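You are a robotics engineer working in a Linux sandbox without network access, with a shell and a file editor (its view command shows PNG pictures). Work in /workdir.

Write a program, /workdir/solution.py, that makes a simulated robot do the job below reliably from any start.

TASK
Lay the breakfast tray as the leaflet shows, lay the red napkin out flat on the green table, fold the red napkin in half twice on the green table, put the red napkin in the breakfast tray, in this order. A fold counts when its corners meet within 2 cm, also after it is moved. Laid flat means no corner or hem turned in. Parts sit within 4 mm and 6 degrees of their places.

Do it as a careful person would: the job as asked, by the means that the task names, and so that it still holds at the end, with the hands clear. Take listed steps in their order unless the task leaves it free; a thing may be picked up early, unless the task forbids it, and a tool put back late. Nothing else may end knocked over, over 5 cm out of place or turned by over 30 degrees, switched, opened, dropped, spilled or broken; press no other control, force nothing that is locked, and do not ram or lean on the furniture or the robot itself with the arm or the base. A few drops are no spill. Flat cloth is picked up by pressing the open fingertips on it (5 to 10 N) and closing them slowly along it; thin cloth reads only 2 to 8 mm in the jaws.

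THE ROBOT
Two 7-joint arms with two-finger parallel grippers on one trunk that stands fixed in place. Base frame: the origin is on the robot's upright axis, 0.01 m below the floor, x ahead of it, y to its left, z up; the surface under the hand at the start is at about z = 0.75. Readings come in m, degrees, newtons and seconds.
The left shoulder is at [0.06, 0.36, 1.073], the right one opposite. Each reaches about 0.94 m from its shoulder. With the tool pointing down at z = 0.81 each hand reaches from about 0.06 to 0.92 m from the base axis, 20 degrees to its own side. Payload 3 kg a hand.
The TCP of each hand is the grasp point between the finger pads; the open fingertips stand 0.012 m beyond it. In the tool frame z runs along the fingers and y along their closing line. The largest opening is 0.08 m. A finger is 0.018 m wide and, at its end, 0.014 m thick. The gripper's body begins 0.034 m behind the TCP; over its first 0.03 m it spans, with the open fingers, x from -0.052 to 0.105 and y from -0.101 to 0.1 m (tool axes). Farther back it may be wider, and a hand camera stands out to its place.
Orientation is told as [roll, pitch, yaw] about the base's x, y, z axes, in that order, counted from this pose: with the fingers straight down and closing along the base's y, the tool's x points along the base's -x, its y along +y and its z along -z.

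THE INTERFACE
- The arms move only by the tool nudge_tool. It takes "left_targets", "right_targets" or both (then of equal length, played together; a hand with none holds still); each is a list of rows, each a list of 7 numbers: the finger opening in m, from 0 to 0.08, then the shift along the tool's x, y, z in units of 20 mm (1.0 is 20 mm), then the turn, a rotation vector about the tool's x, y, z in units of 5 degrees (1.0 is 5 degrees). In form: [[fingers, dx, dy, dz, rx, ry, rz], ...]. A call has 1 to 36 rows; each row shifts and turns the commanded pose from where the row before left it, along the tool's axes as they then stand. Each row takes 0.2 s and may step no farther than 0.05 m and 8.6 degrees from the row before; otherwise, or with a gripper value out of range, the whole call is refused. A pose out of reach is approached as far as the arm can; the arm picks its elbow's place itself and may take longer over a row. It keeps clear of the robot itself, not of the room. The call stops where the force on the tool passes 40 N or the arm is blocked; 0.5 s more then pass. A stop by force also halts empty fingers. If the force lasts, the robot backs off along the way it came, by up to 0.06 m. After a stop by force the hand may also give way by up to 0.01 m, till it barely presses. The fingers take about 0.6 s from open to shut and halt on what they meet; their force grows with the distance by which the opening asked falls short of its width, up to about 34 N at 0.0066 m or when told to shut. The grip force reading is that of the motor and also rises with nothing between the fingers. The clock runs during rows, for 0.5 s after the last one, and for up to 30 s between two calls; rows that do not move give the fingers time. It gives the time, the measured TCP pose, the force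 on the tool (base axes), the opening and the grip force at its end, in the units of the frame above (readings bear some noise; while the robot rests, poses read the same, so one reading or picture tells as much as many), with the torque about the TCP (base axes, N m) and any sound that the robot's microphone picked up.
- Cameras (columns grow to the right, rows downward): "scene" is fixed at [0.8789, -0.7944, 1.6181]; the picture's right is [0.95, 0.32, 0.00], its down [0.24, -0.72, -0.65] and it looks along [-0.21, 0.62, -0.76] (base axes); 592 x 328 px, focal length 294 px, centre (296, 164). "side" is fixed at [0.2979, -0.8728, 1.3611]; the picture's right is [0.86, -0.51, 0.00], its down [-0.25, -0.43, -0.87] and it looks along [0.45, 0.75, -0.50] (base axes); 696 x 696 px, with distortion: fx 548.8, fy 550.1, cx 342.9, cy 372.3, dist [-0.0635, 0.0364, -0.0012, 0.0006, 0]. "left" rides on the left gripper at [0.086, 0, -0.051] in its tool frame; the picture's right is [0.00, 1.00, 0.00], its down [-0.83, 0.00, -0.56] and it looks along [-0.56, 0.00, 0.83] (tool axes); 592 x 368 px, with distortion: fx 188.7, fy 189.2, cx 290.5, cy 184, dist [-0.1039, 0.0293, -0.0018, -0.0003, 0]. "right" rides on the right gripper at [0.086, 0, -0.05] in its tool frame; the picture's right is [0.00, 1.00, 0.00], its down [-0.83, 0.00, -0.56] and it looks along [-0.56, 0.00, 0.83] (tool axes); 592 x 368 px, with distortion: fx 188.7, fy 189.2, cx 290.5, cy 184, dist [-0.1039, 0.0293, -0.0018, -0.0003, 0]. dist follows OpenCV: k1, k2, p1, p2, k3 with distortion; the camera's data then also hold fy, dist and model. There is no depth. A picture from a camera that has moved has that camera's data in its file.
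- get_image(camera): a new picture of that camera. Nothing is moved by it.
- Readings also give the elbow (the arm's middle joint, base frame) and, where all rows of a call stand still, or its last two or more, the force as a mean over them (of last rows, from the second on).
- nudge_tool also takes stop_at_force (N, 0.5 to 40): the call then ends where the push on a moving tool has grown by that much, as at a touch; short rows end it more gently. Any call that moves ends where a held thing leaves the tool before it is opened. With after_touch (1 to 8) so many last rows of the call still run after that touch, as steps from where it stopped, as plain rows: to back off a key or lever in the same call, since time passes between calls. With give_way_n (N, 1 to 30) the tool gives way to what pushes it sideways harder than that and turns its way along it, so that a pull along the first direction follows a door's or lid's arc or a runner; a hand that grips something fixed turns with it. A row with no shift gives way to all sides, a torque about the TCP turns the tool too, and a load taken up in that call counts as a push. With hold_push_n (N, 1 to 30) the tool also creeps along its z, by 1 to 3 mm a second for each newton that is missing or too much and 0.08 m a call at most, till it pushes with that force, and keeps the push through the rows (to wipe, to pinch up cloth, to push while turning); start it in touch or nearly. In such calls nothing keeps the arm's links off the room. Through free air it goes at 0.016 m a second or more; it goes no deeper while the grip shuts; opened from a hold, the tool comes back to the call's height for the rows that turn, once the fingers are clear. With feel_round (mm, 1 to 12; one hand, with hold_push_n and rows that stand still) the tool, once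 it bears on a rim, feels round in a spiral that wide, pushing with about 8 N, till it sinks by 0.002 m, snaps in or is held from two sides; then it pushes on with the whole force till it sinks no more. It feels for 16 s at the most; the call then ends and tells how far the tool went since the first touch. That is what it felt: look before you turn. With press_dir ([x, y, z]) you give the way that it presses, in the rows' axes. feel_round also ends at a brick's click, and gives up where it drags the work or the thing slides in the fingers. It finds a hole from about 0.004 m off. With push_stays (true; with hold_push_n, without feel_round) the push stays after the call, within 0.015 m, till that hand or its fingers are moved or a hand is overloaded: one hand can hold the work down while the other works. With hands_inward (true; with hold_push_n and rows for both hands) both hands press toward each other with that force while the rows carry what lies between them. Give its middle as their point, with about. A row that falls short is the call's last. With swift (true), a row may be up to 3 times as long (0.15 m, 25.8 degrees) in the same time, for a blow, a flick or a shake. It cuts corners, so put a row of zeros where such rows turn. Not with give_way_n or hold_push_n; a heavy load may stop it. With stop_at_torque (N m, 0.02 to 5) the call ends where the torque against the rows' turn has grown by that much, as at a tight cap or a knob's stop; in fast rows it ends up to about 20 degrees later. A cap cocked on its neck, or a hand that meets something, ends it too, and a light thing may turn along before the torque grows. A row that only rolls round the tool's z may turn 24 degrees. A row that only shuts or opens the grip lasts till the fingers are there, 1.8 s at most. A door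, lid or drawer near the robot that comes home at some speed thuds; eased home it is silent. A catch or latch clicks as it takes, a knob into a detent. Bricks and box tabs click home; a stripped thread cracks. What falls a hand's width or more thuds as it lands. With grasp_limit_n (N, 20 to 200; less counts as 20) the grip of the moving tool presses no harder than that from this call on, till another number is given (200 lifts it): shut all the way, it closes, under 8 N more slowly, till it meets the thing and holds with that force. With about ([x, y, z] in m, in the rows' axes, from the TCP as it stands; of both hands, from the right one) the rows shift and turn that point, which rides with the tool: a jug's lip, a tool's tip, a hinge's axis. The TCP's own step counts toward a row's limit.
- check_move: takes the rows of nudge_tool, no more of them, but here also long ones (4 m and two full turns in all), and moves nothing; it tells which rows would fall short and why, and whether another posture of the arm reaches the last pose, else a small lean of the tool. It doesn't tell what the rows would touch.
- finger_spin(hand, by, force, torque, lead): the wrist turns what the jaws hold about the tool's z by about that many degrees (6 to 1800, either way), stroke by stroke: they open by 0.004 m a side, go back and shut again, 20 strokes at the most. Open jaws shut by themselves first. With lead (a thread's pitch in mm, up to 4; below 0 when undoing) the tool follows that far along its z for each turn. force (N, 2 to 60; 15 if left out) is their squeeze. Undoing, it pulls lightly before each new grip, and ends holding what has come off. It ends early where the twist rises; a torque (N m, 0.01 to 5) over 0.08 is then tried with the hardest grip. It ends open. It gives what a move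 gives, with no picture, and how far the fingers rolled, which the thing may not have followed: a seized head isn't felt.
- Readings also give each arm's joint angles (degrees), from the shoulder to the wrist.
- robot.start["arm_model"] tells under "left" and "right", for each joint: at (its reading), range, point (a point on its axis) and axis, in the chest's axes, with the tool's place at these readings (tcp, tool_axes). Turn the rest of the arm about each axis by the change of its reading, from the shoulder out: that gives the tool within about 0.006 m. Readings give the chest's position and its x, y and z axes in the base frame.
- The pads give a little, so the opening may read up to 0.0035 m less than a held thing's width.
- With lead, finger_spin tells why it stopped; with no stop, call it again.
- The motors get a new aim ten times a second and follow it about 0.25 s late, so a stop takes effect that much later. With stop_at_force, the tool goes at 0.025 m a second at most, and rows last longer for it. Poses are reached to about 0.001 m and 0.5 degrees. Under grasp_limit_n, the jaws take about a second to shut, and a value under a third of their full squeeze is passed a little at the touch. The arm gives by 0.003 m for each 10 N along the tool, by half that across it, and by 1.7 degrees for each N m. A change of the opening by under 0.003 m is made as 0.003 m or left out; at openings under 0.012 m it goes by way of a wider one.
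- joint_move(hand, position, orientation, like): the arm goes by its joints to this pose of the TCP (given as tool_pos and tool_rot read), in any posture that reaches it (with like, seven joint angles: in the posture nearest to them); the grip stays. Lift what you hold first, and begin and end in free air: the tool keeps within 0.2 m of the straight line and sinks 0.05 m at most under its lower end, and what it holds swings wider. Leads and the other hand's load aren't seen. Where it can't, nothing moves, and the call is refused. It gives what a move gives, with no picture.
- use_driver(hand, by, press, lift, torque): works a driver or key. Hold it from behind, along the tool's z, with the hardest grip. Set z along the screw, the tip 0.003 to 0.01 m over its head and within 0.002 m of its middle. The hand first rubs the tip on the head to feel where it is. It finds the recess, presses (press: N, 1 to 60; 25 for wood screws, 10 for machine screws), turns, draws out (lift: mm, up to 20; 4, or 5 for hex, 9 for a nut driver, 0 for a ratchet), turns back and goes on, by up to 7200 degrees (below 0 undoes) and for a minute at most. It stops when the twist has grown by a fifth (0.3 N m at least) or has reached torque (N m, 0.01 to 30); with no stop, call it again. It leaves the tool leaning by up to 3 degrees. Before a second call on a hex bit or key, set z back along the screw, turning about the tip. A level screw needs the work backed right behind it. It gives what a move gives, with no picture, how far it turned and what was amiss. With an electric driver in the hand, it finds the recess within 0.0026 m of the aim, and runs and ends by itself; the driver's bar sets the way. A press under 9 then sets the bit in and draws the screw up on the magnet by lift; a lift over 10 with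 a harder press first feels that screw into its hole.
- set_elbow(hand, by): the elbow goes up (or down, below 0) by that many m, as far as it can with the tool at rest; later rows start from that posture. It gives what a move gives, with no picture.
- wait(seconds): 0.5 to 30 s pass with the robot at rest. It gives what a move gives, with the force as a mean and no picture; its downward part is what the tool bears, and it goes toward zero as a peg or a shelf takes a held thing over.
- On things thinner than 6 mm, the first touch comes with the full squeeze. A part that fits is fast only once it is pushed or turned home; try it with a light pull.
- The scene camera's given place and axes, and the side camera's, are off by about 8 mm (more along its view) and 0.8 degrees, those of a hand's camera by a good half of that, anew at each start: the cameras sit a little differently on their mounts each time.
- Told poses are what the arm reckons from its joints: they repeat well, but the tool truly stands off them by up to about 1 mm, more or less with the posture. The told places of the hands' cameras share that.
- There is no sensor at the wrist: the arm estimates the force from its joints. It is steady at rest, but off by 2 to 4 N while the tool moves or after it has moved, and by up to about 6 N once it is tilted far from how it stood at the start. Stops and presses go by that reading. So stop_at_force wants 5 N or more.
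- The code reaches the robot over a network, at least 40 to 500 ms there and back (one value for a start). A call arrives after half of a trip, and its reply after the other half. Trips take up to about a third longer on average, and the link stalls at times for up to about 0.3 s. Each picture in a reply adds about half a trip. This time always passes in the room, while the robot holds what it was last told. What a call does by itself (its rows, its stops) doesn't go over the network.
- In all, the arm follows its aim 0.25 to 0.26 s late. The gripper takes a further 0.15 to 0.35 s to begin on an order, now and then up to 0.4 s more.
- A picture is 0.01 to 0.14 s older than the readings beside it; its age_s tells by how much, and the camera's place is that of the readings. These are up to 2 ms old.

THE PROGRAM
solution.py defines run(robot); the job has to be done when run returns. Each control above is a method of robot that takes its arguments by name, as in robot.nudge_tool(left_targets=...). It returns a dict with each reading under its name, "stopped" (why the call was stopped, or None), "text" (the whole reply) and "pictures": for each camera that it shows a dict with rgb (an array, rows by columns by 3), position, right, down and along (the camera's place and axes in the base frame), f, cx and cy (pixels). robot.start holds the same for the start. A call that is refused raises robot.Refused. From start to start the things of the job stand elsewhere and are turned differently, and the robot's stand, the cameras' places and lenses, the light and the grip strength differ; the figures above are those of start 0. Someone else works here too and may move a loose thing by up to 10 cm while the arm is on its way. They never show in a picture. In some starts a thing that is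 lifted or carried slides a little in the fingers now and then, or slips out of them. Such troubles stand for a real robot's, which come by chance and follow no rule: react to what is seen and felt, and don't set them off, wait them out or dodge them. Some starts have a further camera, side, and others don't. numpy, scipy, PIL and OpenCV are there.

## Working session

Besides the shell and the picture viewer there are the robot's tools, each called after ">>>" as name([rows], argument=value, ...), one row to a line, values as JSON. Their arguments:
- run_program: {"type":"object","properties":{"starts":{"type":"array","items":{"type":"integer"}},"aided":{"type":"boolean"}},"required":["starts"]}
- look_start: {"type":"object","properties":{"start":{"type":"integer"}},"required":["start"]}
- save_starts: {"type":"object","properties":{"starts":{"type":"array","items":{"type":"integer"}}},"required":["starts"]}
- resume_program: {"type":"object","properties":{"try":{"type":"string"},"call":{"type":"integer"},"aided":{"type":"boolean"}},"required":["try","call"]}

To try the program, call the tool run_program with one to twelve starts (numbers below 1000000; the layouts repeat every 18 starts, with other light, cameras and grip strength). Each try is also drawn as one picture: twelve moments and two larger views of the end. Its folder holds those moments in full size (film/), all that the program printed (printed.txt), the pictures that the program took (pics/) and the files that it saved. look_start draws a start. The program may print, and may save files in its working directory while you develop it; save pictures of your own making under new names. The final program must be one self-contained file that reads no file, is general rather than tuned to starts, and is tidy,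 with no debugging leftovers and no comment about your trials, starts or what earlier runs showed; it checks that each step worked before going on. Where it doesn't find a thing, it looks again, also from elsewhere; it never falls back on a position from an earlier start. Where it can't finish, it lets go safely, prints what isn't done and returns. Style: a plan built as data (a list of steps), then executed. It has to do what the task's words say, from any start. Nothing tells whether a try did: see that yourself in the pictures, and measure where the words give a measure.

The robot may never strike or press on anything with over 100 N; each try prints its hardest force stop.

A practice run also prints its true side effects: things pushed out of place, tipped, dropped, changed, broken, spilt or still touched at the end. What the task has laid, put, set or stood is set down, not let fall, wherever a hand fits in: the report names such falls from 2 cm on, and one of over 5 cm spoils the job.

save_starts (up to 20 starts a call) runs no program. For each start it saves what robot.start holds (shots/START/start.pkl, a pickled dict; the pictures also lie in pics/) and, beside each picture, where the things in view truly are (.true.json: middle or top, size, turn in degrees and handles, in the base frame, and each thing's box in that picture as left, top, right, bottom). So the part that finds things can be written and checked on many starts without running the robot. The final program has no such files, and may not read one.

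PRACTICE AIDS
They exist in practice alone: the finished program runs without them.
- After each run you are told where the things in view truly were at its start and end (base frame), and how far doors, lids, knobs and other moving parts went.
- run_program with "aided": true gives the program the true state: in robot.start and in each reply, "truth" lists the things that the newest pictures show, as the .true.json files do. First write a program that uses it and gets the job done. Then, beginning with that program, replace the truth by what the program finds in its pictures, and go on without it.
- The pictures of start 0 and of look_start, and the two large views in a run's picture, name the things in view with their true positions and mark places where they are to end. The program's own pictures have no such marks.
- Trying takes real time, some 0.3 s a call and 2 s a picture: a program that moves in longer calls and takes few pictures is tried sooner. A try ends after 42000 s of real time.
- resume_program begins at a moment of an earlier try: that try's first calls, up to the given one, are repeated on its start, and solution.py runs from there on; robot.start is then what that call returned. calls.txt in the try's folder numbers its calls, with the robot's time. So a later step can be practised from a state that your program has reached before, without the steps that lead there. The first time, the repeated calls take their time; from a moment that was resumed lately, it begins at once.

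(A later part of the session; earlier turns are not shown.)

```bash
cd /workdir && wc -l src/*.py dev/*.py && cat build.sh lg.sh
```

```text
   119 src/10_base.py
   129 src/20_shapes.py
   179 src/30_view.py
   172 src/40_world.py
   134 src/50_arms.py
   131 src/60_bench.py
   295 src/70_parts.py
    98 src/80_cloth.py
   165 src/85_lift.py
   224 src/90_napkin.py
    52 src/95_plan.py
    60 dev/base0.py
    52 dev/cd.py
    61 dev/debug.py
    24 dev/e1.py
    19 dev/e2.py
    20 dev/e3.py
    19 dev/e4.py
     4 dev/e5.py
     6 dev/e6.py
    73 dev/fx.py
    12 dev/r1.py
     6 dev/r2.py
    10 dev/x.py
    21 dev/x_fold.py
  2085 total
#!/bin/sh
# build.sh [extra dev files]: concatenates src/*.py (+ dev files) into solution.py
cd /workdir && cat src/*.py "$@" > solution.py && cp solution.py lib.py && python3 -m py_compile solution.py
#!/bin/sh
# lg.sh run start from to : compact log
sed -n "${3:-1},${4:-999}p" runs/$1_start$2/log.txt | sed "s/np.float64//g; s/[',]//g; s/  */ /g; s/tilt /t/g; s/; the commanded pose is now the measured one//" | grep -v "touch (False" | cut -c1-${W:-170}
```

```bash
cd /workdir && cat src/80_cloth.py src/85_lift.py
```

```text
# ---------------------------------------------------------------- seeing the napkin

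NAPKIN = 0.36
EDGE_STEP = 0.002

# A corner's sides are the directions in which the outline leaves it: onward and backward.
Corner = namedtuple("Corner", "point sides angle bluntness")
# A quadrangle's corners are front left, back left, back right and front right; each side follows its corner.
Quadrangle = namedtuple("Quadrangle", "corners sides stray")


def line_through(points):
    middle = points.mean(axis=0)
    direction = np.linalg.svd(points - middle, full_matrices=False)[2][0]
    return middle, direction * np.sign(direction @ (points[-1] - points[0]))


def crossing(first, second):
    """Where two lines meet, each a point and a direction."""
    (a, along_a), (b, along_b) = first, second
    return a + along_a * np.linalg.lstsq(np.c_[along_a, -along_b], b - a, rcond=None)[0][0]


class Sheet:
    """The napkin's outline as it shows from above."""

    def __init__(self, bench, views):
        self.chart = chart = Chart(views, shifted(bench.table, [0, 0, 0.003, 0, 0, 0]), bench.table_half + 0.05, 0.002)
        red = chart.opened(chart.closest["red"] & ~chart.bare, 0.002)
        blurred = chart.closest["wood"] & (bench.chart.read(bench.on_tray, chart.points) == 0)
        fringe = (chart.closest["red"] | blurred) & ~chart.bare & (chart.distance_to(red) < 0.007)
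        found = patches(ndimage.binary_fill_holes(~chart.opened(~fringe, 0.004)))
        if not found or found[0].sum() * chart.cell ** 2 < 0.05 * NAPKIN ** 2:
            raise Setback("the napkin is nowhere to be seen")
        self.mask = found[0]
        self.share = self.mask.sum() * (chart.cell / NAPKIN) ** 2
        self.depth = chart.distance_to(~self.mask)
        self.middle = chart.points[self.mask].mean(axis=0)
        cells = cv2.findContours(self.mask.astype(np.uint8), cv2.RETR_EXTERNAL, cv2.CHAIN_APPROX_NONE)[0][0]
        loop = ndimage.gaussian_filter1d(chart.point(cells[:, 0, ::-1]), 1, axis=0, mode="wrap")
        run = np.r_[0, np.cumsum(norm(np.diff(loop, axis=0)))]
        self.edge = np.array([np.interp(np.arange(0, run[-1], EDGE_STEP), run, c) for c in loop.T]).T
        self.edge += np.cross(unit(np.roll(self.edge, -2, axis=0) - np.roll(self.edge, 2, axis=0)), UP) * chart.cell / 2
        angles = angle_between(*(np.roll(self.edge, k, axis=0) - self.edge for k in (14, -14)))
        peaks = (angles == ndimage.minimum_filter1d(angles, 21, mode="wrap")) & (angles < 150)
        corners = [self.corner_at(k) for k in np.flatnonzero(peaks)]
        self.corners = [c for c in corners if np.cross(*c.sides)[2] > 0]

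    def corner_at(self, k):
        lines = [line_through(self.edge[(k + way * np.arange(4, 24)) % len(self.edge)]) for way in (1, -1)]
        meeting, sides = crossing(*lines), np.array([direction for _, direction in lines])
        bluntness = norm(meeting - self.edge[k])
        return Corner(meeting if bluntness < 0.007 else self.edge[k], sides, angle_between(*sides), bluntness)

    def quadrangle(self, facing):
        """The four-sided figure closest to the outline, with its front about toward this heading."""
        rough, _ = self.chart.rectangle(self.mask)
        rough = level_frame(rough[:3, 3], wrapped(bearing(rough[:, 0]), facing, 90))
        tips = (placed(inverse(rough), self.edge) @ np.array([heading(a) for a in (45, 135, 225, 315)]).T).argmax(axis=0)
        starts, ends, strays = [], [], []
        for first, last in zip(tips, np.roll(tips, -1)):
            side = np.roll(self.edge, -first, axis=0)[8:max((last - first) % len(self.edge) - 8, 12)]
            middle, along = line_through(side)
            out = np.cross(along, UP)
            offsets = (side - middle) @ out
            starts.append((middle + out * np.median(offsets[:20]), along))
            ends.append((middle + out * np.median(offsets[-20:]), along))
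            strays.append(abs(offsets).max())
        corners = np.array([crossing(starts[k], ends[k - 1]) for k in range(4)])
        return Quadrangle(corners, norm(np.roll(corners, -1, axis=0) - corners),
                          max(*strays, *cdist(corners, self.edge).min(axis=1)))

    def pinch_site(self, point, yaw, gap):
        """The place nearest to the point where both open fingertips stand on the cloth, or None."""
        sites = point + square_of_shifts(0.072, 0.003)
        tips = sites[:, None] + np.outer([-1, 0, 1], (gap / 2 + 0.007) * heading(yaw + 90))
        sites = sites[self.chart.read(self.depth, tips).min(axis=1) > 0.011]
        return sites[norm(sites - point).argmin()] if len(sites) else None


def is_rectangle(quadrangle, length, width, tolerance):
    return abs(quadrangle.sides - 0.005 - np.array([length, width] * 2)).max() < 1.5 * tolerance > 1.5 * quadrangle.stray


def look_at_napkin(bench):
    """Look down on the free part of the table from both sides; if that shows no napkin, on all of it."""
    arms = bench.arms
    arms.gap.update(dict.fromkeys(HANDS, OPEN))
    yaw = bearing(bench.table[:, 0])
    middle = placed(bench.tray, [0.01, TRAY_HALF[1] + 0.29, 0.36])
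    bench.travel({hand: reaching(arms, hand, middle + 0.19 * SIDE[hand] * heading(yaw + 90), yaw - 90 * SIDE[hand])
                  for hand in HANDS})
    try:
        return Sheet(bench, [arms.look(hand) for hand in HANDS])
    except Setback:
        return Sheet(bench, [view for standpoint in STANDPOINTS[0] for view in bench.look_from_above(*standpoint)])


# ---------------------------------------------------------------- holding the napkin

ARM_RANGE = (0.305, 0.78)
PINCH_PUSH, RESTING_PUSH = 9, 5
JUST_ABOVE = 0.028

# A pinch's pose is that of the open fingers on the cloth. As they shut, the one on the tool's
# +y or -y side may keep its place: then still is 1 or -1, else 0.
Pinch = namedtuple("Pinch", "pose gap still")
# How cloth is laid down: how long and wide it lies, and how far the hands go while it sinks.
Drape = namedtuple("Drape", "length width run")


def tipped(p, toward, angle):
    """The pose with its fingers swung by this angle from straight down toward a level direction."""
    return tool_pose(shifted(tool_frame(p), np.r_[0, 0, 0, angle * unit(np.cross(toward, UP))]))


def reaching(arms, hand, point, yaw):
    """The pose at this point with the fingers down, or tipped outward as far as the arm's length asks."""
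    outward = point - arms.shoulder[hand]
    poses = [tipped(pose(point, yaw), outward, tilt) for tilt in range(0, 61 if norm(outward[:2]) > 0.5 else 1, 3)]
    return max(poses, key=lambda p: min(arms.ease(hand, p), 0.01))


def carried(p, motion):
    """The tool pose after a level motion, given as a frame."""
    return np.r_[placed(motion, p[:3]), p[3:5], p[5] + bearing(motion[:, 0])]


def find_lane(bench, stance, drape, facings):
    """The place to end a lay in with the most room for the cloth and for hands that stand like this."""
    chart = bench.chart
    bench.note_heights()
    things, tall_things = (chart.distance_to(bench.heights[0] > height) for height in (0.003, 0.03))
    ends = chart.points[::3, ::3].reshape(-1, 1, 3)
    options = []
    for facing in facings:
        lane, forward = level_frame([0, 0, 0], facing), level_frame([0, 0, 0], wrapped(facing, 0, 180))
        lying, swept = (ends + placed(lane, box((0.015 - length, 0.015), (-drape.width / 2, drape.width / 2), (0, 0), 0.03)[::2])
                        for length in (drape.length, drape.run + 0.015))
        margins = [(bench.table_half - abs(placed(inverse(bench.table), lying)[..., :2])).min(axis=1),
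                   chart.read(things, lying, 1), chart.read(tall_things, swept, 1)]
        for hand, p in stance.items():
            tool = forward @ tool_frame(p)
            margins.append(chart.read(tall_things, ends + placed(tool, HAND_BODY[::5]), 1))
            for back, leeway in ((0, 0), (drape.length - 0.03, 0), (drape.run, 0.08)):
                stretch = norm((ends + tool[:3, 3] - back * heading(facing) - bench.arms.shoulder[hand])[..., :2])
                margins += [stretch - ARM_RANGE[0], ARM_RANGE[1] + leeway - stretch]
        tightness = np.exp(-np.hstack(margins) / 0.012).sum(axis=1) + abs(ends[:, 0, 1] - drape.length / 2 * lane[1, 0])
        options.append((tightness.min(), np.r_[ends[tightness.argmin(), 0, :2], JUST_ABOVE, facing]))
    return min(options, key=lambda option: option[0])[1]


def behind(place, back, height):
    return np.r_[place[:2] - back * heading(place[3])[:2], height, place[3]]


class Lift:
    """Pinches that are led as one. A place tells where their middle is: [x, y, height, heading]."""

    def __init__(self, bench, pinches, facing):
        self.bench, self.arms, self.pinches = bench, bench.arms, pinches
        self.take_offsets({hand: p + np.r_[still * gap / 2 * heading(p[5] + 90), 0, 0, 0]
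                           for hand, (p, gap, still) in pinches.items()}, facing)

    def take_offsets(self, poses, facing):
        middle = np.mean([p[:3] for p in poses.values()], axis=0)
        self.place = np.r_[middle - UP * self.bench.top, facing]
        self.offsets = {hand: carried(p, inverse(level_frame(middle, facing))) for hand, p in poses.items()}

    def stance(self):
        """The hands' poses about their middle when they stand side by side."""
        about_turn = level_frame([0, 0, 0], self.place[3] - wrapped(self.place[3], 0, 180))
        return {hand: carried(p, about_turn) for hand, p in self.offsets.items()}

    def poses(self, place):
        motion = level_frame(place[:3] + UP * self.bench.top, place[3])
        poses = {hand: carried(p, motion) for hand, p in self.offsets.items()}
        return {hand: reaching(self.arms, hand, p[:3], p[5]) for hand, p in poses.items()}

    def paths(self, *places):
        stops = [self.place, *places]
        passed = [self.poses(place) for a, b in zip(stops, stops[1:])
                  for place in np.linspace(a, b, int(max(norm((b - a)[:3]) / 0.1, abs(b - a)[3] / 12)) + 2)[1:]]
        return {hand: [poses[hand] for poses in passed] for hand in self.offsets}

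    def lead(self, *places, speed=0.12, **options):
        self.arms.move(self.paths(*places), speed, **options)
        self.place = places[-1]

    def is_possible(self, *places):
        """Whether the arms can get to the pinches and on through these places."""
        paths = self.paths(*places)
        return self.arms.can_follow({hand: [raised(p, 0.1), p] + paths[hand] for hand, (p, _, _) in self.pinches.items()})

    def touch_down(self):
        self.arms.follow({hand: [at_height(self.arms.aim[hand], self.bench.top + FINGERTIP + 0.005)]
                          for hand in self.pinches}, 0.025, stop_at_force=7)

    def approach(self):
        """Set the open fingertips on the cloth."""
        bench, arms = self.bench, self.arms
        arms.gap.update({hand: pinch.gap for hand, pinch in self.pinches.items()})
        arms.move({hand: [reaching(arms, hand, arms.aim[hand][:3], self.pinches[hand].pose[5])
                          if hand in self.pinches else bench.parked(hand)] for hand in HANDS})
        bench.travel({hand: raised(pinch.pose, 0.04) for hand, pinch in self.pinches.items()})
        self.touch_down()

    def take(self):
        """Press the open fingertips on the cloth, close them slowly along it and make sure that they hold it."""
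        arms = self.arms
        self.approach()
        arms.jaws(dict.fromkeys(self.pinches, 0.0), 12, 7,
                  {hand: still * gap / 2 for hand, (_, gap, still) in self.pinches.items()},
                  hold_push_n=PINCH_PUSH, grasp_limit_n=FIRM)
        arms.follow({hand: [raised(arms.aim[hand], 0.02)] for hand in self.pinches}, 0.05)
        self.check()

    def check(self):
        if min(self.arms.opening(hand) for hand in self.pinches) < 0.001:
            raise Setback("the napkin is not between the fingers")

    def shake(self, stroke):
        arms = self.arms
        arms.move({hand: [arms.aim[hand] + np.r_[stroke, 0, 0, 0], arms.aim[hand]] * 2 for hand in self.pinches},
                  0.74, swift=True)

    def stretch(self):
        """Move the hands apart till the cloth between them is taut, then ease it a little."""
        for p in self.offsets.values():
            p[1] = np.sign(p[1]) * 0.24
        self.arms.follow(self.paths(self.place), 0.008, stop_at_force=5)
        apart = norm((self.arms.measured("left") - self.arms.measured("right"))[:3])
        for p in self.offsets.values():
            p[1] = np.sign(p[1]) * (apart - 0.012) / 2
        self.lead(self.place)
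        self.check()

    def lay(self, lane, drape, speed):
        """Let the hanging hem graze the table, then sink while going ahead, so that the cloth trails out flat."""
        self.lead(behind(lane, drape.run, drape.length + 0.025), speed=0.2)
        self.arms.rest(1.0)
        self.lead(behind(lane, drape.length + 0.02, drape.length - 0.01), behind(lane, 0.02, JUST_ABOVE + 0.005), lane,
                  speed=speed)
        self.check()

    def unpinch(self):
        """Open the fingers while they press, which smooths their pleat out."""
        self.touch_down()
        self.arms.jaws({hand: pinch.gap for hand, pinch in self.pinches.items()}, 10, 5,
                       {hand: -still * gap / 2 for hand, (_, gap, still) in self.pinches.items()},
                       hold_push_n=RESTING_PUSH)
        self.withdraw()

    def push_over(self):
        """Open the fingers and lay the ridge that stood between them over to the front."""
        self.arms.jaws(dict.fromkeys(self.pinches, 0.03), 3)
        self.lead(behind(self.place, -0.04, JUST_ABOVE + 0.002), speed=0.06)
        self.withdraw()

    def withdraw(self):
        self.arms.move({hand: [raised(self.arms.aim[hand], 0.06)] for hand in self.pinches}, 0.08)
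```

```bash
cd /workdir && cat src/90_napkin.py src/95_plan.py; cat dev/cd.py dev/r2.py
```

```text
# ---------------------------------------------------------------- spreading the napkin

CORNER_GAP = 0.04
BY_A_HEM, BY_A_CORNER = Drape(0.36, 0.37, 0.39), Drape(0.48, 0.2, 0.51)


def is_flat(bench, sheet):
    return is_rectangle(sheet.quadrangle(bearing(bench.table[:, 0])), NAPKIN, NAPKIN, 0.011)


def squareness(corner):
    """How much a corner of the outline looks like one of the napkin's own, from 0 to 1."""
    return np.exp(-((corner.angle - 90) / 15) ** 2 - (corner.bluntness / 0.005) ** 2)


def hem_likeness(first, second):
    """How much two corners of the outline look like the ends of one hem, from 0 to 1."""
    ends = [squareness(a) * (1 + 2 * np.exp(-(angle_between(a.sides, b.point - a.point).min() / 18) ** 2))
            for a, b in ((first, second), (second, first))]
    return (sum(ends) + 4 * min(norm(first.point - second.point) / NAPKIN, 1)) / 10


def has_room(bench, hand, p, gap):
    """Whether the hand gets to this pose on the table or in the tray's bed, clear of other things."""
    tool = tool_frame(p)
    tips = placed(tool, finger_points(gap))
    return (bench.arms.ease(hand, p) > 0 and (abs(placed(inverse(bench.table), tips)[:, :2]) < bench.table_half + 0.01).all()
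            and bench.clearance(placed(tool, HAND_BODY), 1) > 0.005 and bench.clearance(tips) > -TRAY_FLOOR - 0.002)


def corner_pinches(bench, sheet, hand, corner, toward, turn):
    """The pinches of a corner after which the hand can turn that much, each with its cost; best is along a side."""
    side = min(corner.sides, key=lambda direction: angle_between(direction, toward))
    options = []
    for askew in range(0, 360, 15):
        yaw = wrapped(bearing(side) + 90 + askew, MIDDLE_YAW[hand])
        site = sheet.pinch_site(corner.point, yaw, CORNER_GAP)
        if site is None or abs(yaw + turn - MIDDLE_YAW[hand]) > 135:
            continue
        p = pose(at_height(site, bench.top + FINGERTIP), yaw)
        if has_room(bench, hand, p, CORNER_GAP):
            cost = norm(site - corner.point) + abs(wrapped(askew, 0, 180)) / 3000 + abs(yaw + turn / 2) / 20000
            options.append((cost, Pinch(p, CORNER_GAP, np.sign((site - corner.point) @ heading(yaw + 90)))))
    return options


def hands_fit(poses):
    """Whether in these poses the two hands keep clear of each other."""
    return cdist(*(placed(tool_frame(p), HAND_BODY) for p in poses.values())).min() > 0.025


def lifts_by_two_corners(bench, sheet, tried):
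    """Lifts by two corners of the outline, the most promising first, each with its lane and those corners."""
    def promise(pair):
        points = [corner.point for corner in pair]
        return (hem_likeness(*pair) + 0.03 * unit(points[0] - points[1]) @ leftward
                - 0.25 * sum(cdist(points, before).min(axis=1).max() < 0.07 for before in tried))

    yaw, leftward = bearing(bench.table[:, 0]), bench.table[:3, 1]
    pairs = [(a, b) for a, b in product(sheet.corners, repeat=2)
             if norm(a.point - b.point) > 0.18 and unit(a.point - b.point) @ leftward > -0.35]
    stance = {hand: pose([0, 0.125 * SIDE[hand], 0]) for hand in HANDS}
    lanes = {way: find_lane(bench, stance, BY_A_HEM, [yaw + way]) for way in (0, 180)}
    for left, right in sorted(pairs, key=promise, reverse=True)[:12]:
        ahead = bearing(left.point - right.point) - 90
        turn = wrapped(yaw - ahead)
        lane = lanes[180 if (sheet.middle - left.point) @ heading(ahead) > -0.02 else 0]
        options = product(corner_pinches(bench, sheet, "left", left, right.point - left.point, turn),
                          corner_pinches(bench, sheet, "right", right, left.point - right.point, turn))
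        lifts = (Lift(bench, {"left": a, "right": b}, lane[3] - turn)
                 for (_, a), (_, b) in sorted(options, key=lambda pair: pair[0][0] + pair[1][0]))
        for lift in islice((lift for lift in lifts if hands_fit(lift.offsets)), 2):
            if lift.is_possible(behind(lift.place, 0, 0.3), behind(lane, 0.17, 0.42), behind(lane, 0.39, 0.38), lane):
                yield lift, lane, (left, right)


def hang_by_two_corners(bench, lift, lane, taut):
    """Lift the napkin, shake it out and lay it down again."""
    lift.take()
    lift.lead(behind(lift.place, 0, 0.3), behind(lane, 0.17, 0.42), speed=0.2)
    if not taut:
        lift.shake(-0.08 * UP)
        lift.stretch()
    lift.shake(-0.09 * bench.table[:3, 0])
    drape = BY_A_HEM._replace(width=max(2 * lift.stance()["left"][1] + 0.1, BY_A_HEM.width))
    lift.lay(find_lane(bench, lift.stance(), drape, [lane[3]]), drape, 0.15)
    lift.unpinch()


def hang_by_one_corner(bench, sheet, tried):
    """Lift the napkin by one point and lay it down at full length: its far tip is then one of its corners."""
    options = [(cost - 0.03 * squareness(corner) + 0.05 * sum(cdist([corner.point], before).min() < 0.04 for before in tried)
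                + 0.1 * abs(corner.point[1] - bench.arms.shoulder[hand][1]), hand, pinch, corner)
               for hand, corner in product(HANDS, sheet.corners)
               for cost, pinch in corner_pinches(bench, sheet, hand, corner, sheet.middle - corner.point, 0)]
    if not options:
        raise Setback("no hand can take the napkin where it lies")
    _, hand, pinch, corner = min(options, key=lambda option: option[0])
    tried.append([corner.point])
    lane = find_lane(bench, {hand: pose([0, 0, 0], MIDDLE_YAW[hand])}, BY_A_CORNER, bearing(bench.table[:, 0]) + np.arange(0, 360, 30))
    lift = Lift(bench, {hand: pinch}, lane[3] + pinch.pose[5] - MIDDLE_YAW[hand])
    lift.take()
    lift.lead(behind(lift.place, 0, 0.3), behind(lane, 0.25, 0.53), speed=0.2)
    lift.shake(-0.1 * UP)
    lift.lay(lane, BY_A_CORNER, 0.17)
    lift.unpinch()


def spread_napkin(bench):
    """Hang the napkin from two corners and lay it down again till it lies flat where it can be folded."""
    tried = bench.corners_tried
    for _ in range(8):
        sheet = look_at_napkin(bench)
        if is_flat(bench, sheet) and lift_to_fold(bench, sheet, FIRST_FOLD):
            return tried.clear()
        lift, lane, corners = next(lifts_by_two_corners(bench, sheet, tried), (None, None, None))
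        if lift:
            tried.append([corner.point for corner in corners])
            hang_by_two_corners(bench, lift, lane, hem_likeness(*corners) > 0.88)
            tried[:] = [[p[:3] for p in lift.poses(lift.place).values()]]
        else:
            hang_by_one_corner(bench, sheet, tried)
            tried.clear()
    raise Setback("the napkin does not lie flat")


# ---------------------------------------------------------------- folding the napkin

# A fold halves the napkin's length. The first one is laid askew, so that the hands can stand
# one behind the other for the second without the arms meeting.
Fold = namedtuple("Fold", "width gap drape facings")
FIRST_FOLD = Fold(NAPKIN, 0.05, Drape(0.185, 0.37, 0.25), (35, -35, 145, -145))
SECOND_FOLD = Fold(NAPKIN / 2, 0.06, Drape(0.185, 0.26, 0.31), (0, 180))
HEM_INSET, CREASE_INSET = 0.018, 0.011


def lift_to_fold(bench, sheet, fold):
    """The lift by both ends of the line that the fold is to lie on, with its lane; None if it can't be done."""
    yaw = bearing(bench.table[:, 0])
    quadrangle = sheet.quadrangle(yaw if fold is FIRST_FOLD else wrapped(bench.crease + 90, yaw, 180))
    if not is_rectangle(quadrangle, NAPKIN, fold.width, 0.011 if fold is FIRST_FOLD else 0.02):
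        return None
    ends = dict(zip(HANDS, quadrangle.corners.reshape(2, 2, 3).mean(axis=1)))
    pinches = {}
    for hand in HANDS:
        inward = unit(ends[other(hand)] - ends[hand])
        inset = CREASE_INSET if fold is SECOND_FOLD and inward @ heading(bench.crease) < 0 else HEM_INSET
        pinches[hand] = Pinch(pose(at_height(ends[hand] + inset * inward, bench.top + FINGERTIP), bearing(inward)), fold.gap, 0)
    ahead = bearing(ends["left"] - ends["right"]) - 90
    lane = find_lane(bench, Lift(bench, pinches, ahead).stance(), fold.drape, yaw + np.array(fold.facings))
    lift = Lift(bench, pinches, ahead + lane[3] - wrapped(lane[3], yaw, 180))
    possible = (all(has_room(bench, hand, p, gap) for hand, (p, gap, _) in pinches.items())
                and lift.is_possible(behind(lift.place, 0, 0.21), behind(lane, fold.drape.run, 0.21), lane))
    return (lift, lane) if possible else None


def check_halves(bench, lift):
    pass


def fold_napkin(bench, fold):
    """Raise the napkin by its middle line, so that the halves come together, and lay it down doubled."""
    found = lift_to_fold(bench, look_at_napkin(bench), fold)
    if not found:
        raise Undone("the napkin does not lie ready for this fold")
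    lift, lane = found
    lift.take()
    check_halves(bench, lift)
    lift.lead(behind(lift.place, 0, 0.21))
    lift.lay(lane, fold.drape, 0.08)
    lift.push_over()
    bench.crease = lane[3]
    if not is_rectangle(look_at_napkin(bench).quadrangle(bench.crease), NAPKIN / 2, fold.width, 0.02):
        raise Undone("the fold is askew")


# ---------------------------------------------------------------- putting the napkin in the tray

def packet_frame(bench, sheet):
    """The twice folded napkin's frame: under its middle, x toward the last crease. Also its length."""
    quadrangle = sheet.quadrangle(bench.crease)
    if not is_rectangle(quadrangle, NAPKIN / 2, NAPKIN / 2, 0.022):
        raise Undone("the napkin is no longer neatly folded")
    front, back = quadrangle.corners[[0, 3]], quadrangle.corners[[1, 2]]
    bench.crease = bearing(front[0] - front[1]) - 90
    length = norm(front.mean(axis=0) - back.mean(axis=0))
    return level_frame(at_height(front.mean(axis=0) - length / 2 * heading(bench.crease), bench.top), bench.crease), length


def look_at_packet(bench, middle):
    """Look straight down on the folded napkin with the right hand's camera."""
    bench.arms.gap["right"] = OPEN
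    bench.travel({"right": pose(at_height(middle, bench.top + 0.2) - 0.02 * heading(bench.crease), bench.crease + 180)})
    return packet_frame(bench, Sheet(bench, [bench.arms.look("right")]))


def put_napkin_in_tray(bench):
    """Slide the folded napkin up to the tray, then draw it over the rim by its crease, so that no layer hangs free."""
    arms = bench.arms
    bed = bench.tray @ level_frame([TRAY_BED[0] + 0.005, 0, 0], -90)
    packet, length = packet_frame(bench, look_at_napkin(bench))
    waiting = bed @ level_frame([-TRAY_HALF[1] - 0.04 - length / 2, 0, 0])
    press = pose(placed(packet, [0.03, 0, FINGERTIP]), bench.crease + 180)
    slide = Lift(bench, {"right": Pinch(press, OPEN, 0)}, bench.crease)
    slide.approach()
    arms.jaws({"right": OPEN}, 6, slides={"right": 0}, hold_push_n=RESTING_PUSH)
    turned = frame(waiting[:3, :3], 0.7 * packet[:3, 3] + 0.3 * waiting[:3, 3])
    arms.move({"right": [carried(arms.aim["right"], f @ inverse(packet)) for f in (turned, waiting)]}, 0.04,
              hold_push_n=RESTING_PUSH)
    slide.withdraw()
    bench.crease = bearing(bed[:, 0])
    packet, length = look_at_packet(bench, waiting[:3, 3])
    nose = length / 2 - CREASE_INSET
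    lift = Lift(bench, {"right": Pinch(pose(placed(packet, [nose, 0, FINGERTIP]), bench.crease + 180), 0.045, 0)}, bench.crease)
    lift.take()
    end = np.r_[placed(bed, [nose + 0.005, 0, 0])[:2], TRAY_FLOOR + 0.024, bench.crease]
    lift.lead(behind(lift.place, 0, 0.05), behind(end, 0.15, 0.05), behind(end, 0.09, 0.035), end, speed=0.05)
    lift.check()
    lift.unpinch()
    packet, length = look_at_packet(bench, bed[:3, 3])
    if abs(placed(inverse(bed), packet[:3, 3])[:2]).max() + length / 2 > TRAY_BED_HALF + 0.005:
        raise Setback("the napkin does not lie within the tray")


# ---------------------------------------------------------------- the plan

Step = namedtuple("Step", "name action arguments attempts")

PLAN = [
    Step("find the table and the tray", Bench.get_bearings, (), 3),
    Step("stand the juice glass in the tray", lay_part, (GLASS, 0), 10),
    Step("stand the egg cup in the tray", lay_part, (CUP, 1), 10),
    Step("stand the honey jar in the tray", lay_part, (JAR, 2), 10),
    Step("stand the salt shaker in the tray", lay_part, (SHAKER, 3), 10),
    Step("set the egg in its cup", lay_part, (EGG, CUP), 10),
    Step("chart the cleared table", Bench.survey, (STANDPOINTS[0],), 3),
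    Step("lay the napkin out flat", spread_napkin, (), 30),
    Step("fold the napkin in half", fold_napkin, (FIRST_FOLD,), 20),
    Step("fold the napkin in half again", fold_napkin, (SECOND_FOLD,), 12),
    Step("put the napkin in the tray", put_napkin_in_tray, (), 8),
]


def free_hands(bench):
    """Set down whatever the hands still hold, open them and raise them clear."""
    arms = bench.arms
    if bench.table is None:
        return
    arms.rest(1.0)
    holding = [hand for hand in HANDS if arms.gap[hand] == 0 and arms.opening(hand) > 0.001]
    if holding:
        arms.follow({hand: [at_height(arms.aim[hand], min(arms.aim[hand][2], bench.top + 0.04))] for hand in holding},
                    0.025, stop_at_force=8)
    shut = [hand for hand in HANDS if arms.gap[hand] == 0]
    if shut:
        arms.jaws({hand: min(arms.opening(hand) + 0.025, OPEN) for hand in shut}, 3)
    arms.follow({hand: [at_height(arms.aim[hand], max(arms.aim[hand][2], bench.top + OVER_THINGS))] for hand in HANDS}, 0.1)


def run(robot):
    bench = Bench(robot)
    attempts, current = [0] * len(PLAN), 0
    while current < len(PLAN) and attempts[current] < PLAN[current].attempts:
        step = PLAN[current]
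        attempts[current] += 1
        try:
            step.action(bench, *step.arguments)
            current += 1
        except (Setback, robot.Refused) as trouble:
            print(f"{step.name}: {trouble}")
            free_hands(bench)
            current -= isinstance(trouble, Undone)
    if bench.table is not None:
        bench.arms.follow({hand: bench.route(hand, bench.parked(hand), OVER_THINGS) for hand in HANDS}, 0.24)
    for step in PLAN[current:]:
        print("not done:", step.name)
import os
def tp(b, x, y, z=0.0): return placed(b.table, [x, y, z])
def intab(b, p): return (placed(inverse(b.table), p) * 1e3).round().astype(int).tolist()
def own(): return np.array(Spy.me.truth['red napkin']['own_corners'])
def nap(b):
    t = Spy.me.truth.get('red napkin')
    return t and (intab(b, t['own_corners']), t['lies_open'], round((t['top_z'] - b.top) * 1e3))
def hands(b): return [(h[0], intab(b, b.arms.measured(h)[:3]), round(b.arms.opening(h) * 1e3, 1), b.arms.force(h).round().tolist()) for h in HANDS]
def snap(b, cam='scene'):
    b.robot.get_image(camera=cam); log('snap', nap(b), hands(b))
_sheet = Sheet.__init__
def _sheet2(self, b, views, *a):
    _sheet(self, b, views, *a)
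    c = self.chart; px = [v.project(c.points) for v in views]
    k = np.argmin([np.where(v.shows(p), norm(c.points - v.eye), 9) for v, p in zip(views, px)], axis=0)
    im = np.choose(k[..., None], [sample(v.rgb, p) for v, p in zip(views, px)]).astype(np.uint8).copy()
    def cell(p): return tuple(int(q) for q in np.round((placed(inverse(c.frame), p)[:2] + c.half) / c.cell)[::-1])
    for p in self.edge[::3]: im[cell(p)[::-1]] = (255, 255, 0)
    for q in getattr(self, 'corners', []): cv2.circle(im, cell(q.point), 5, (0, 255, 255), 1)
    if 'red napkin' in Spy.me.truth:
        for p, col in zip(own(), [(255, 255, 255), (0, 0, 255), (0, 0, 0), (255, 0, 255)]): cv2.circle(im, cell(p), 3, col, -1)
    im = im[:310, 30:][::-1, ::-1].copy()
    cv2.putText(im, f'{Spy.me.n} {self.share:.2f}', (4, 14), 0, 0.5, (255, 255, 255), 1)
    cv2.imwrite(f'top_{Spy.me.n:04d}.png', im[..., ::-1])
    np.savez_compressed(f'mask_{Spy.me.n:04d}.npz', mask=self.mask, frame=c.frame, half=c.half, own=own() if 'red napkin' in Spy.me.truth else 0)
    q = self.quadrangle(0); log('sheet', round(self.share, 3), (q.sides * 1e3).round().astype(int), round(q.stray * 1e3), nap(b))
Sheet.__init__ = _sheet2
def restored(robot, src):
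    b = Bench(robot); D = pickle.load(open(f'/workdir/runs/{src}/data.pkl', 'rb'))
    for h in HANDS: b.arms.mount[h].error = D['mount'][h][1]
    b.table, b.table_half, b.tray = D['table'], D['half'], D['tray']
    return b
def rel():
    if 'red napkin' not in Spy.me.truth: return None
    o = own(); return (norm(o[:, None] - o) * 1e3).round().astype(int)[np.triu_indices(4, 1)].tolist()
def inlift(l):
    if 'red napkin' not in Spy.me.truth: return None
    return (placed(inverse(level_frame([*l.place[:2], l.bench.top], l.place[3])), own()) * 1e3).round().astype(int).tolist()
def shot(b, cam):
    im = np.array(b.robot.get_image(camera=cam)['pictures'][cam]['rgb'], np.uint8)
    im = cv2.resize(im, (500, 500))[120:420, 100:460] if cam == 'side' else im[20:320, 110:470] if cam == 'scene' else cv2.resize(im[:340, 86:494], (360, 300))
    cv2.imwrite(f'shot_{Spy.me.n:04d}.png', im[..., ::-1])
trace('take', lambda r, l: (hands(l.bench), inlift(l)), lambda l: [(intab(l.bench, p.pose[:3])[:2], round(p.pose[5]), p.still) for p in l.pinches.values()], owner=Lift)
trace('stretch', lambda r, l: l.stance()["left"][1].round(3), owner=Lift)
trace('lay', lambda r, l, lane, *a: (intab(l.bench, lane[:3])[:2], round(lane[3]), inlift(l)), owner=Lift)
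trace('push_over', lambda r, l: inlift(l), owner=Lift)
trace('is_possible', lambda r, l, *a: r, owner=Lift)
trace('packet_frame', lambda r, b, s: ('PACKET', rel()))
trace('free_hands')
def print(*a): log('PRINT', *a)
def retrace():
    PLAN[:] = [s._replace(action=globals().get(s.action.__name__, s.action)) for s in PLAN]
def check_halves(b, l):
    for z in (.07, .13):
        l.lead(behind(l.place, 0, z), speed=.08); shot(b, 'left'); shot(b, 'right'); log('HALF', z, inlift(l), l.place.tolist())
    l.lead(behind(l.place, 0, .21)); b.arms.rest(1); log('HANG', inlift(l))
retrace()
run = spied(run)
```

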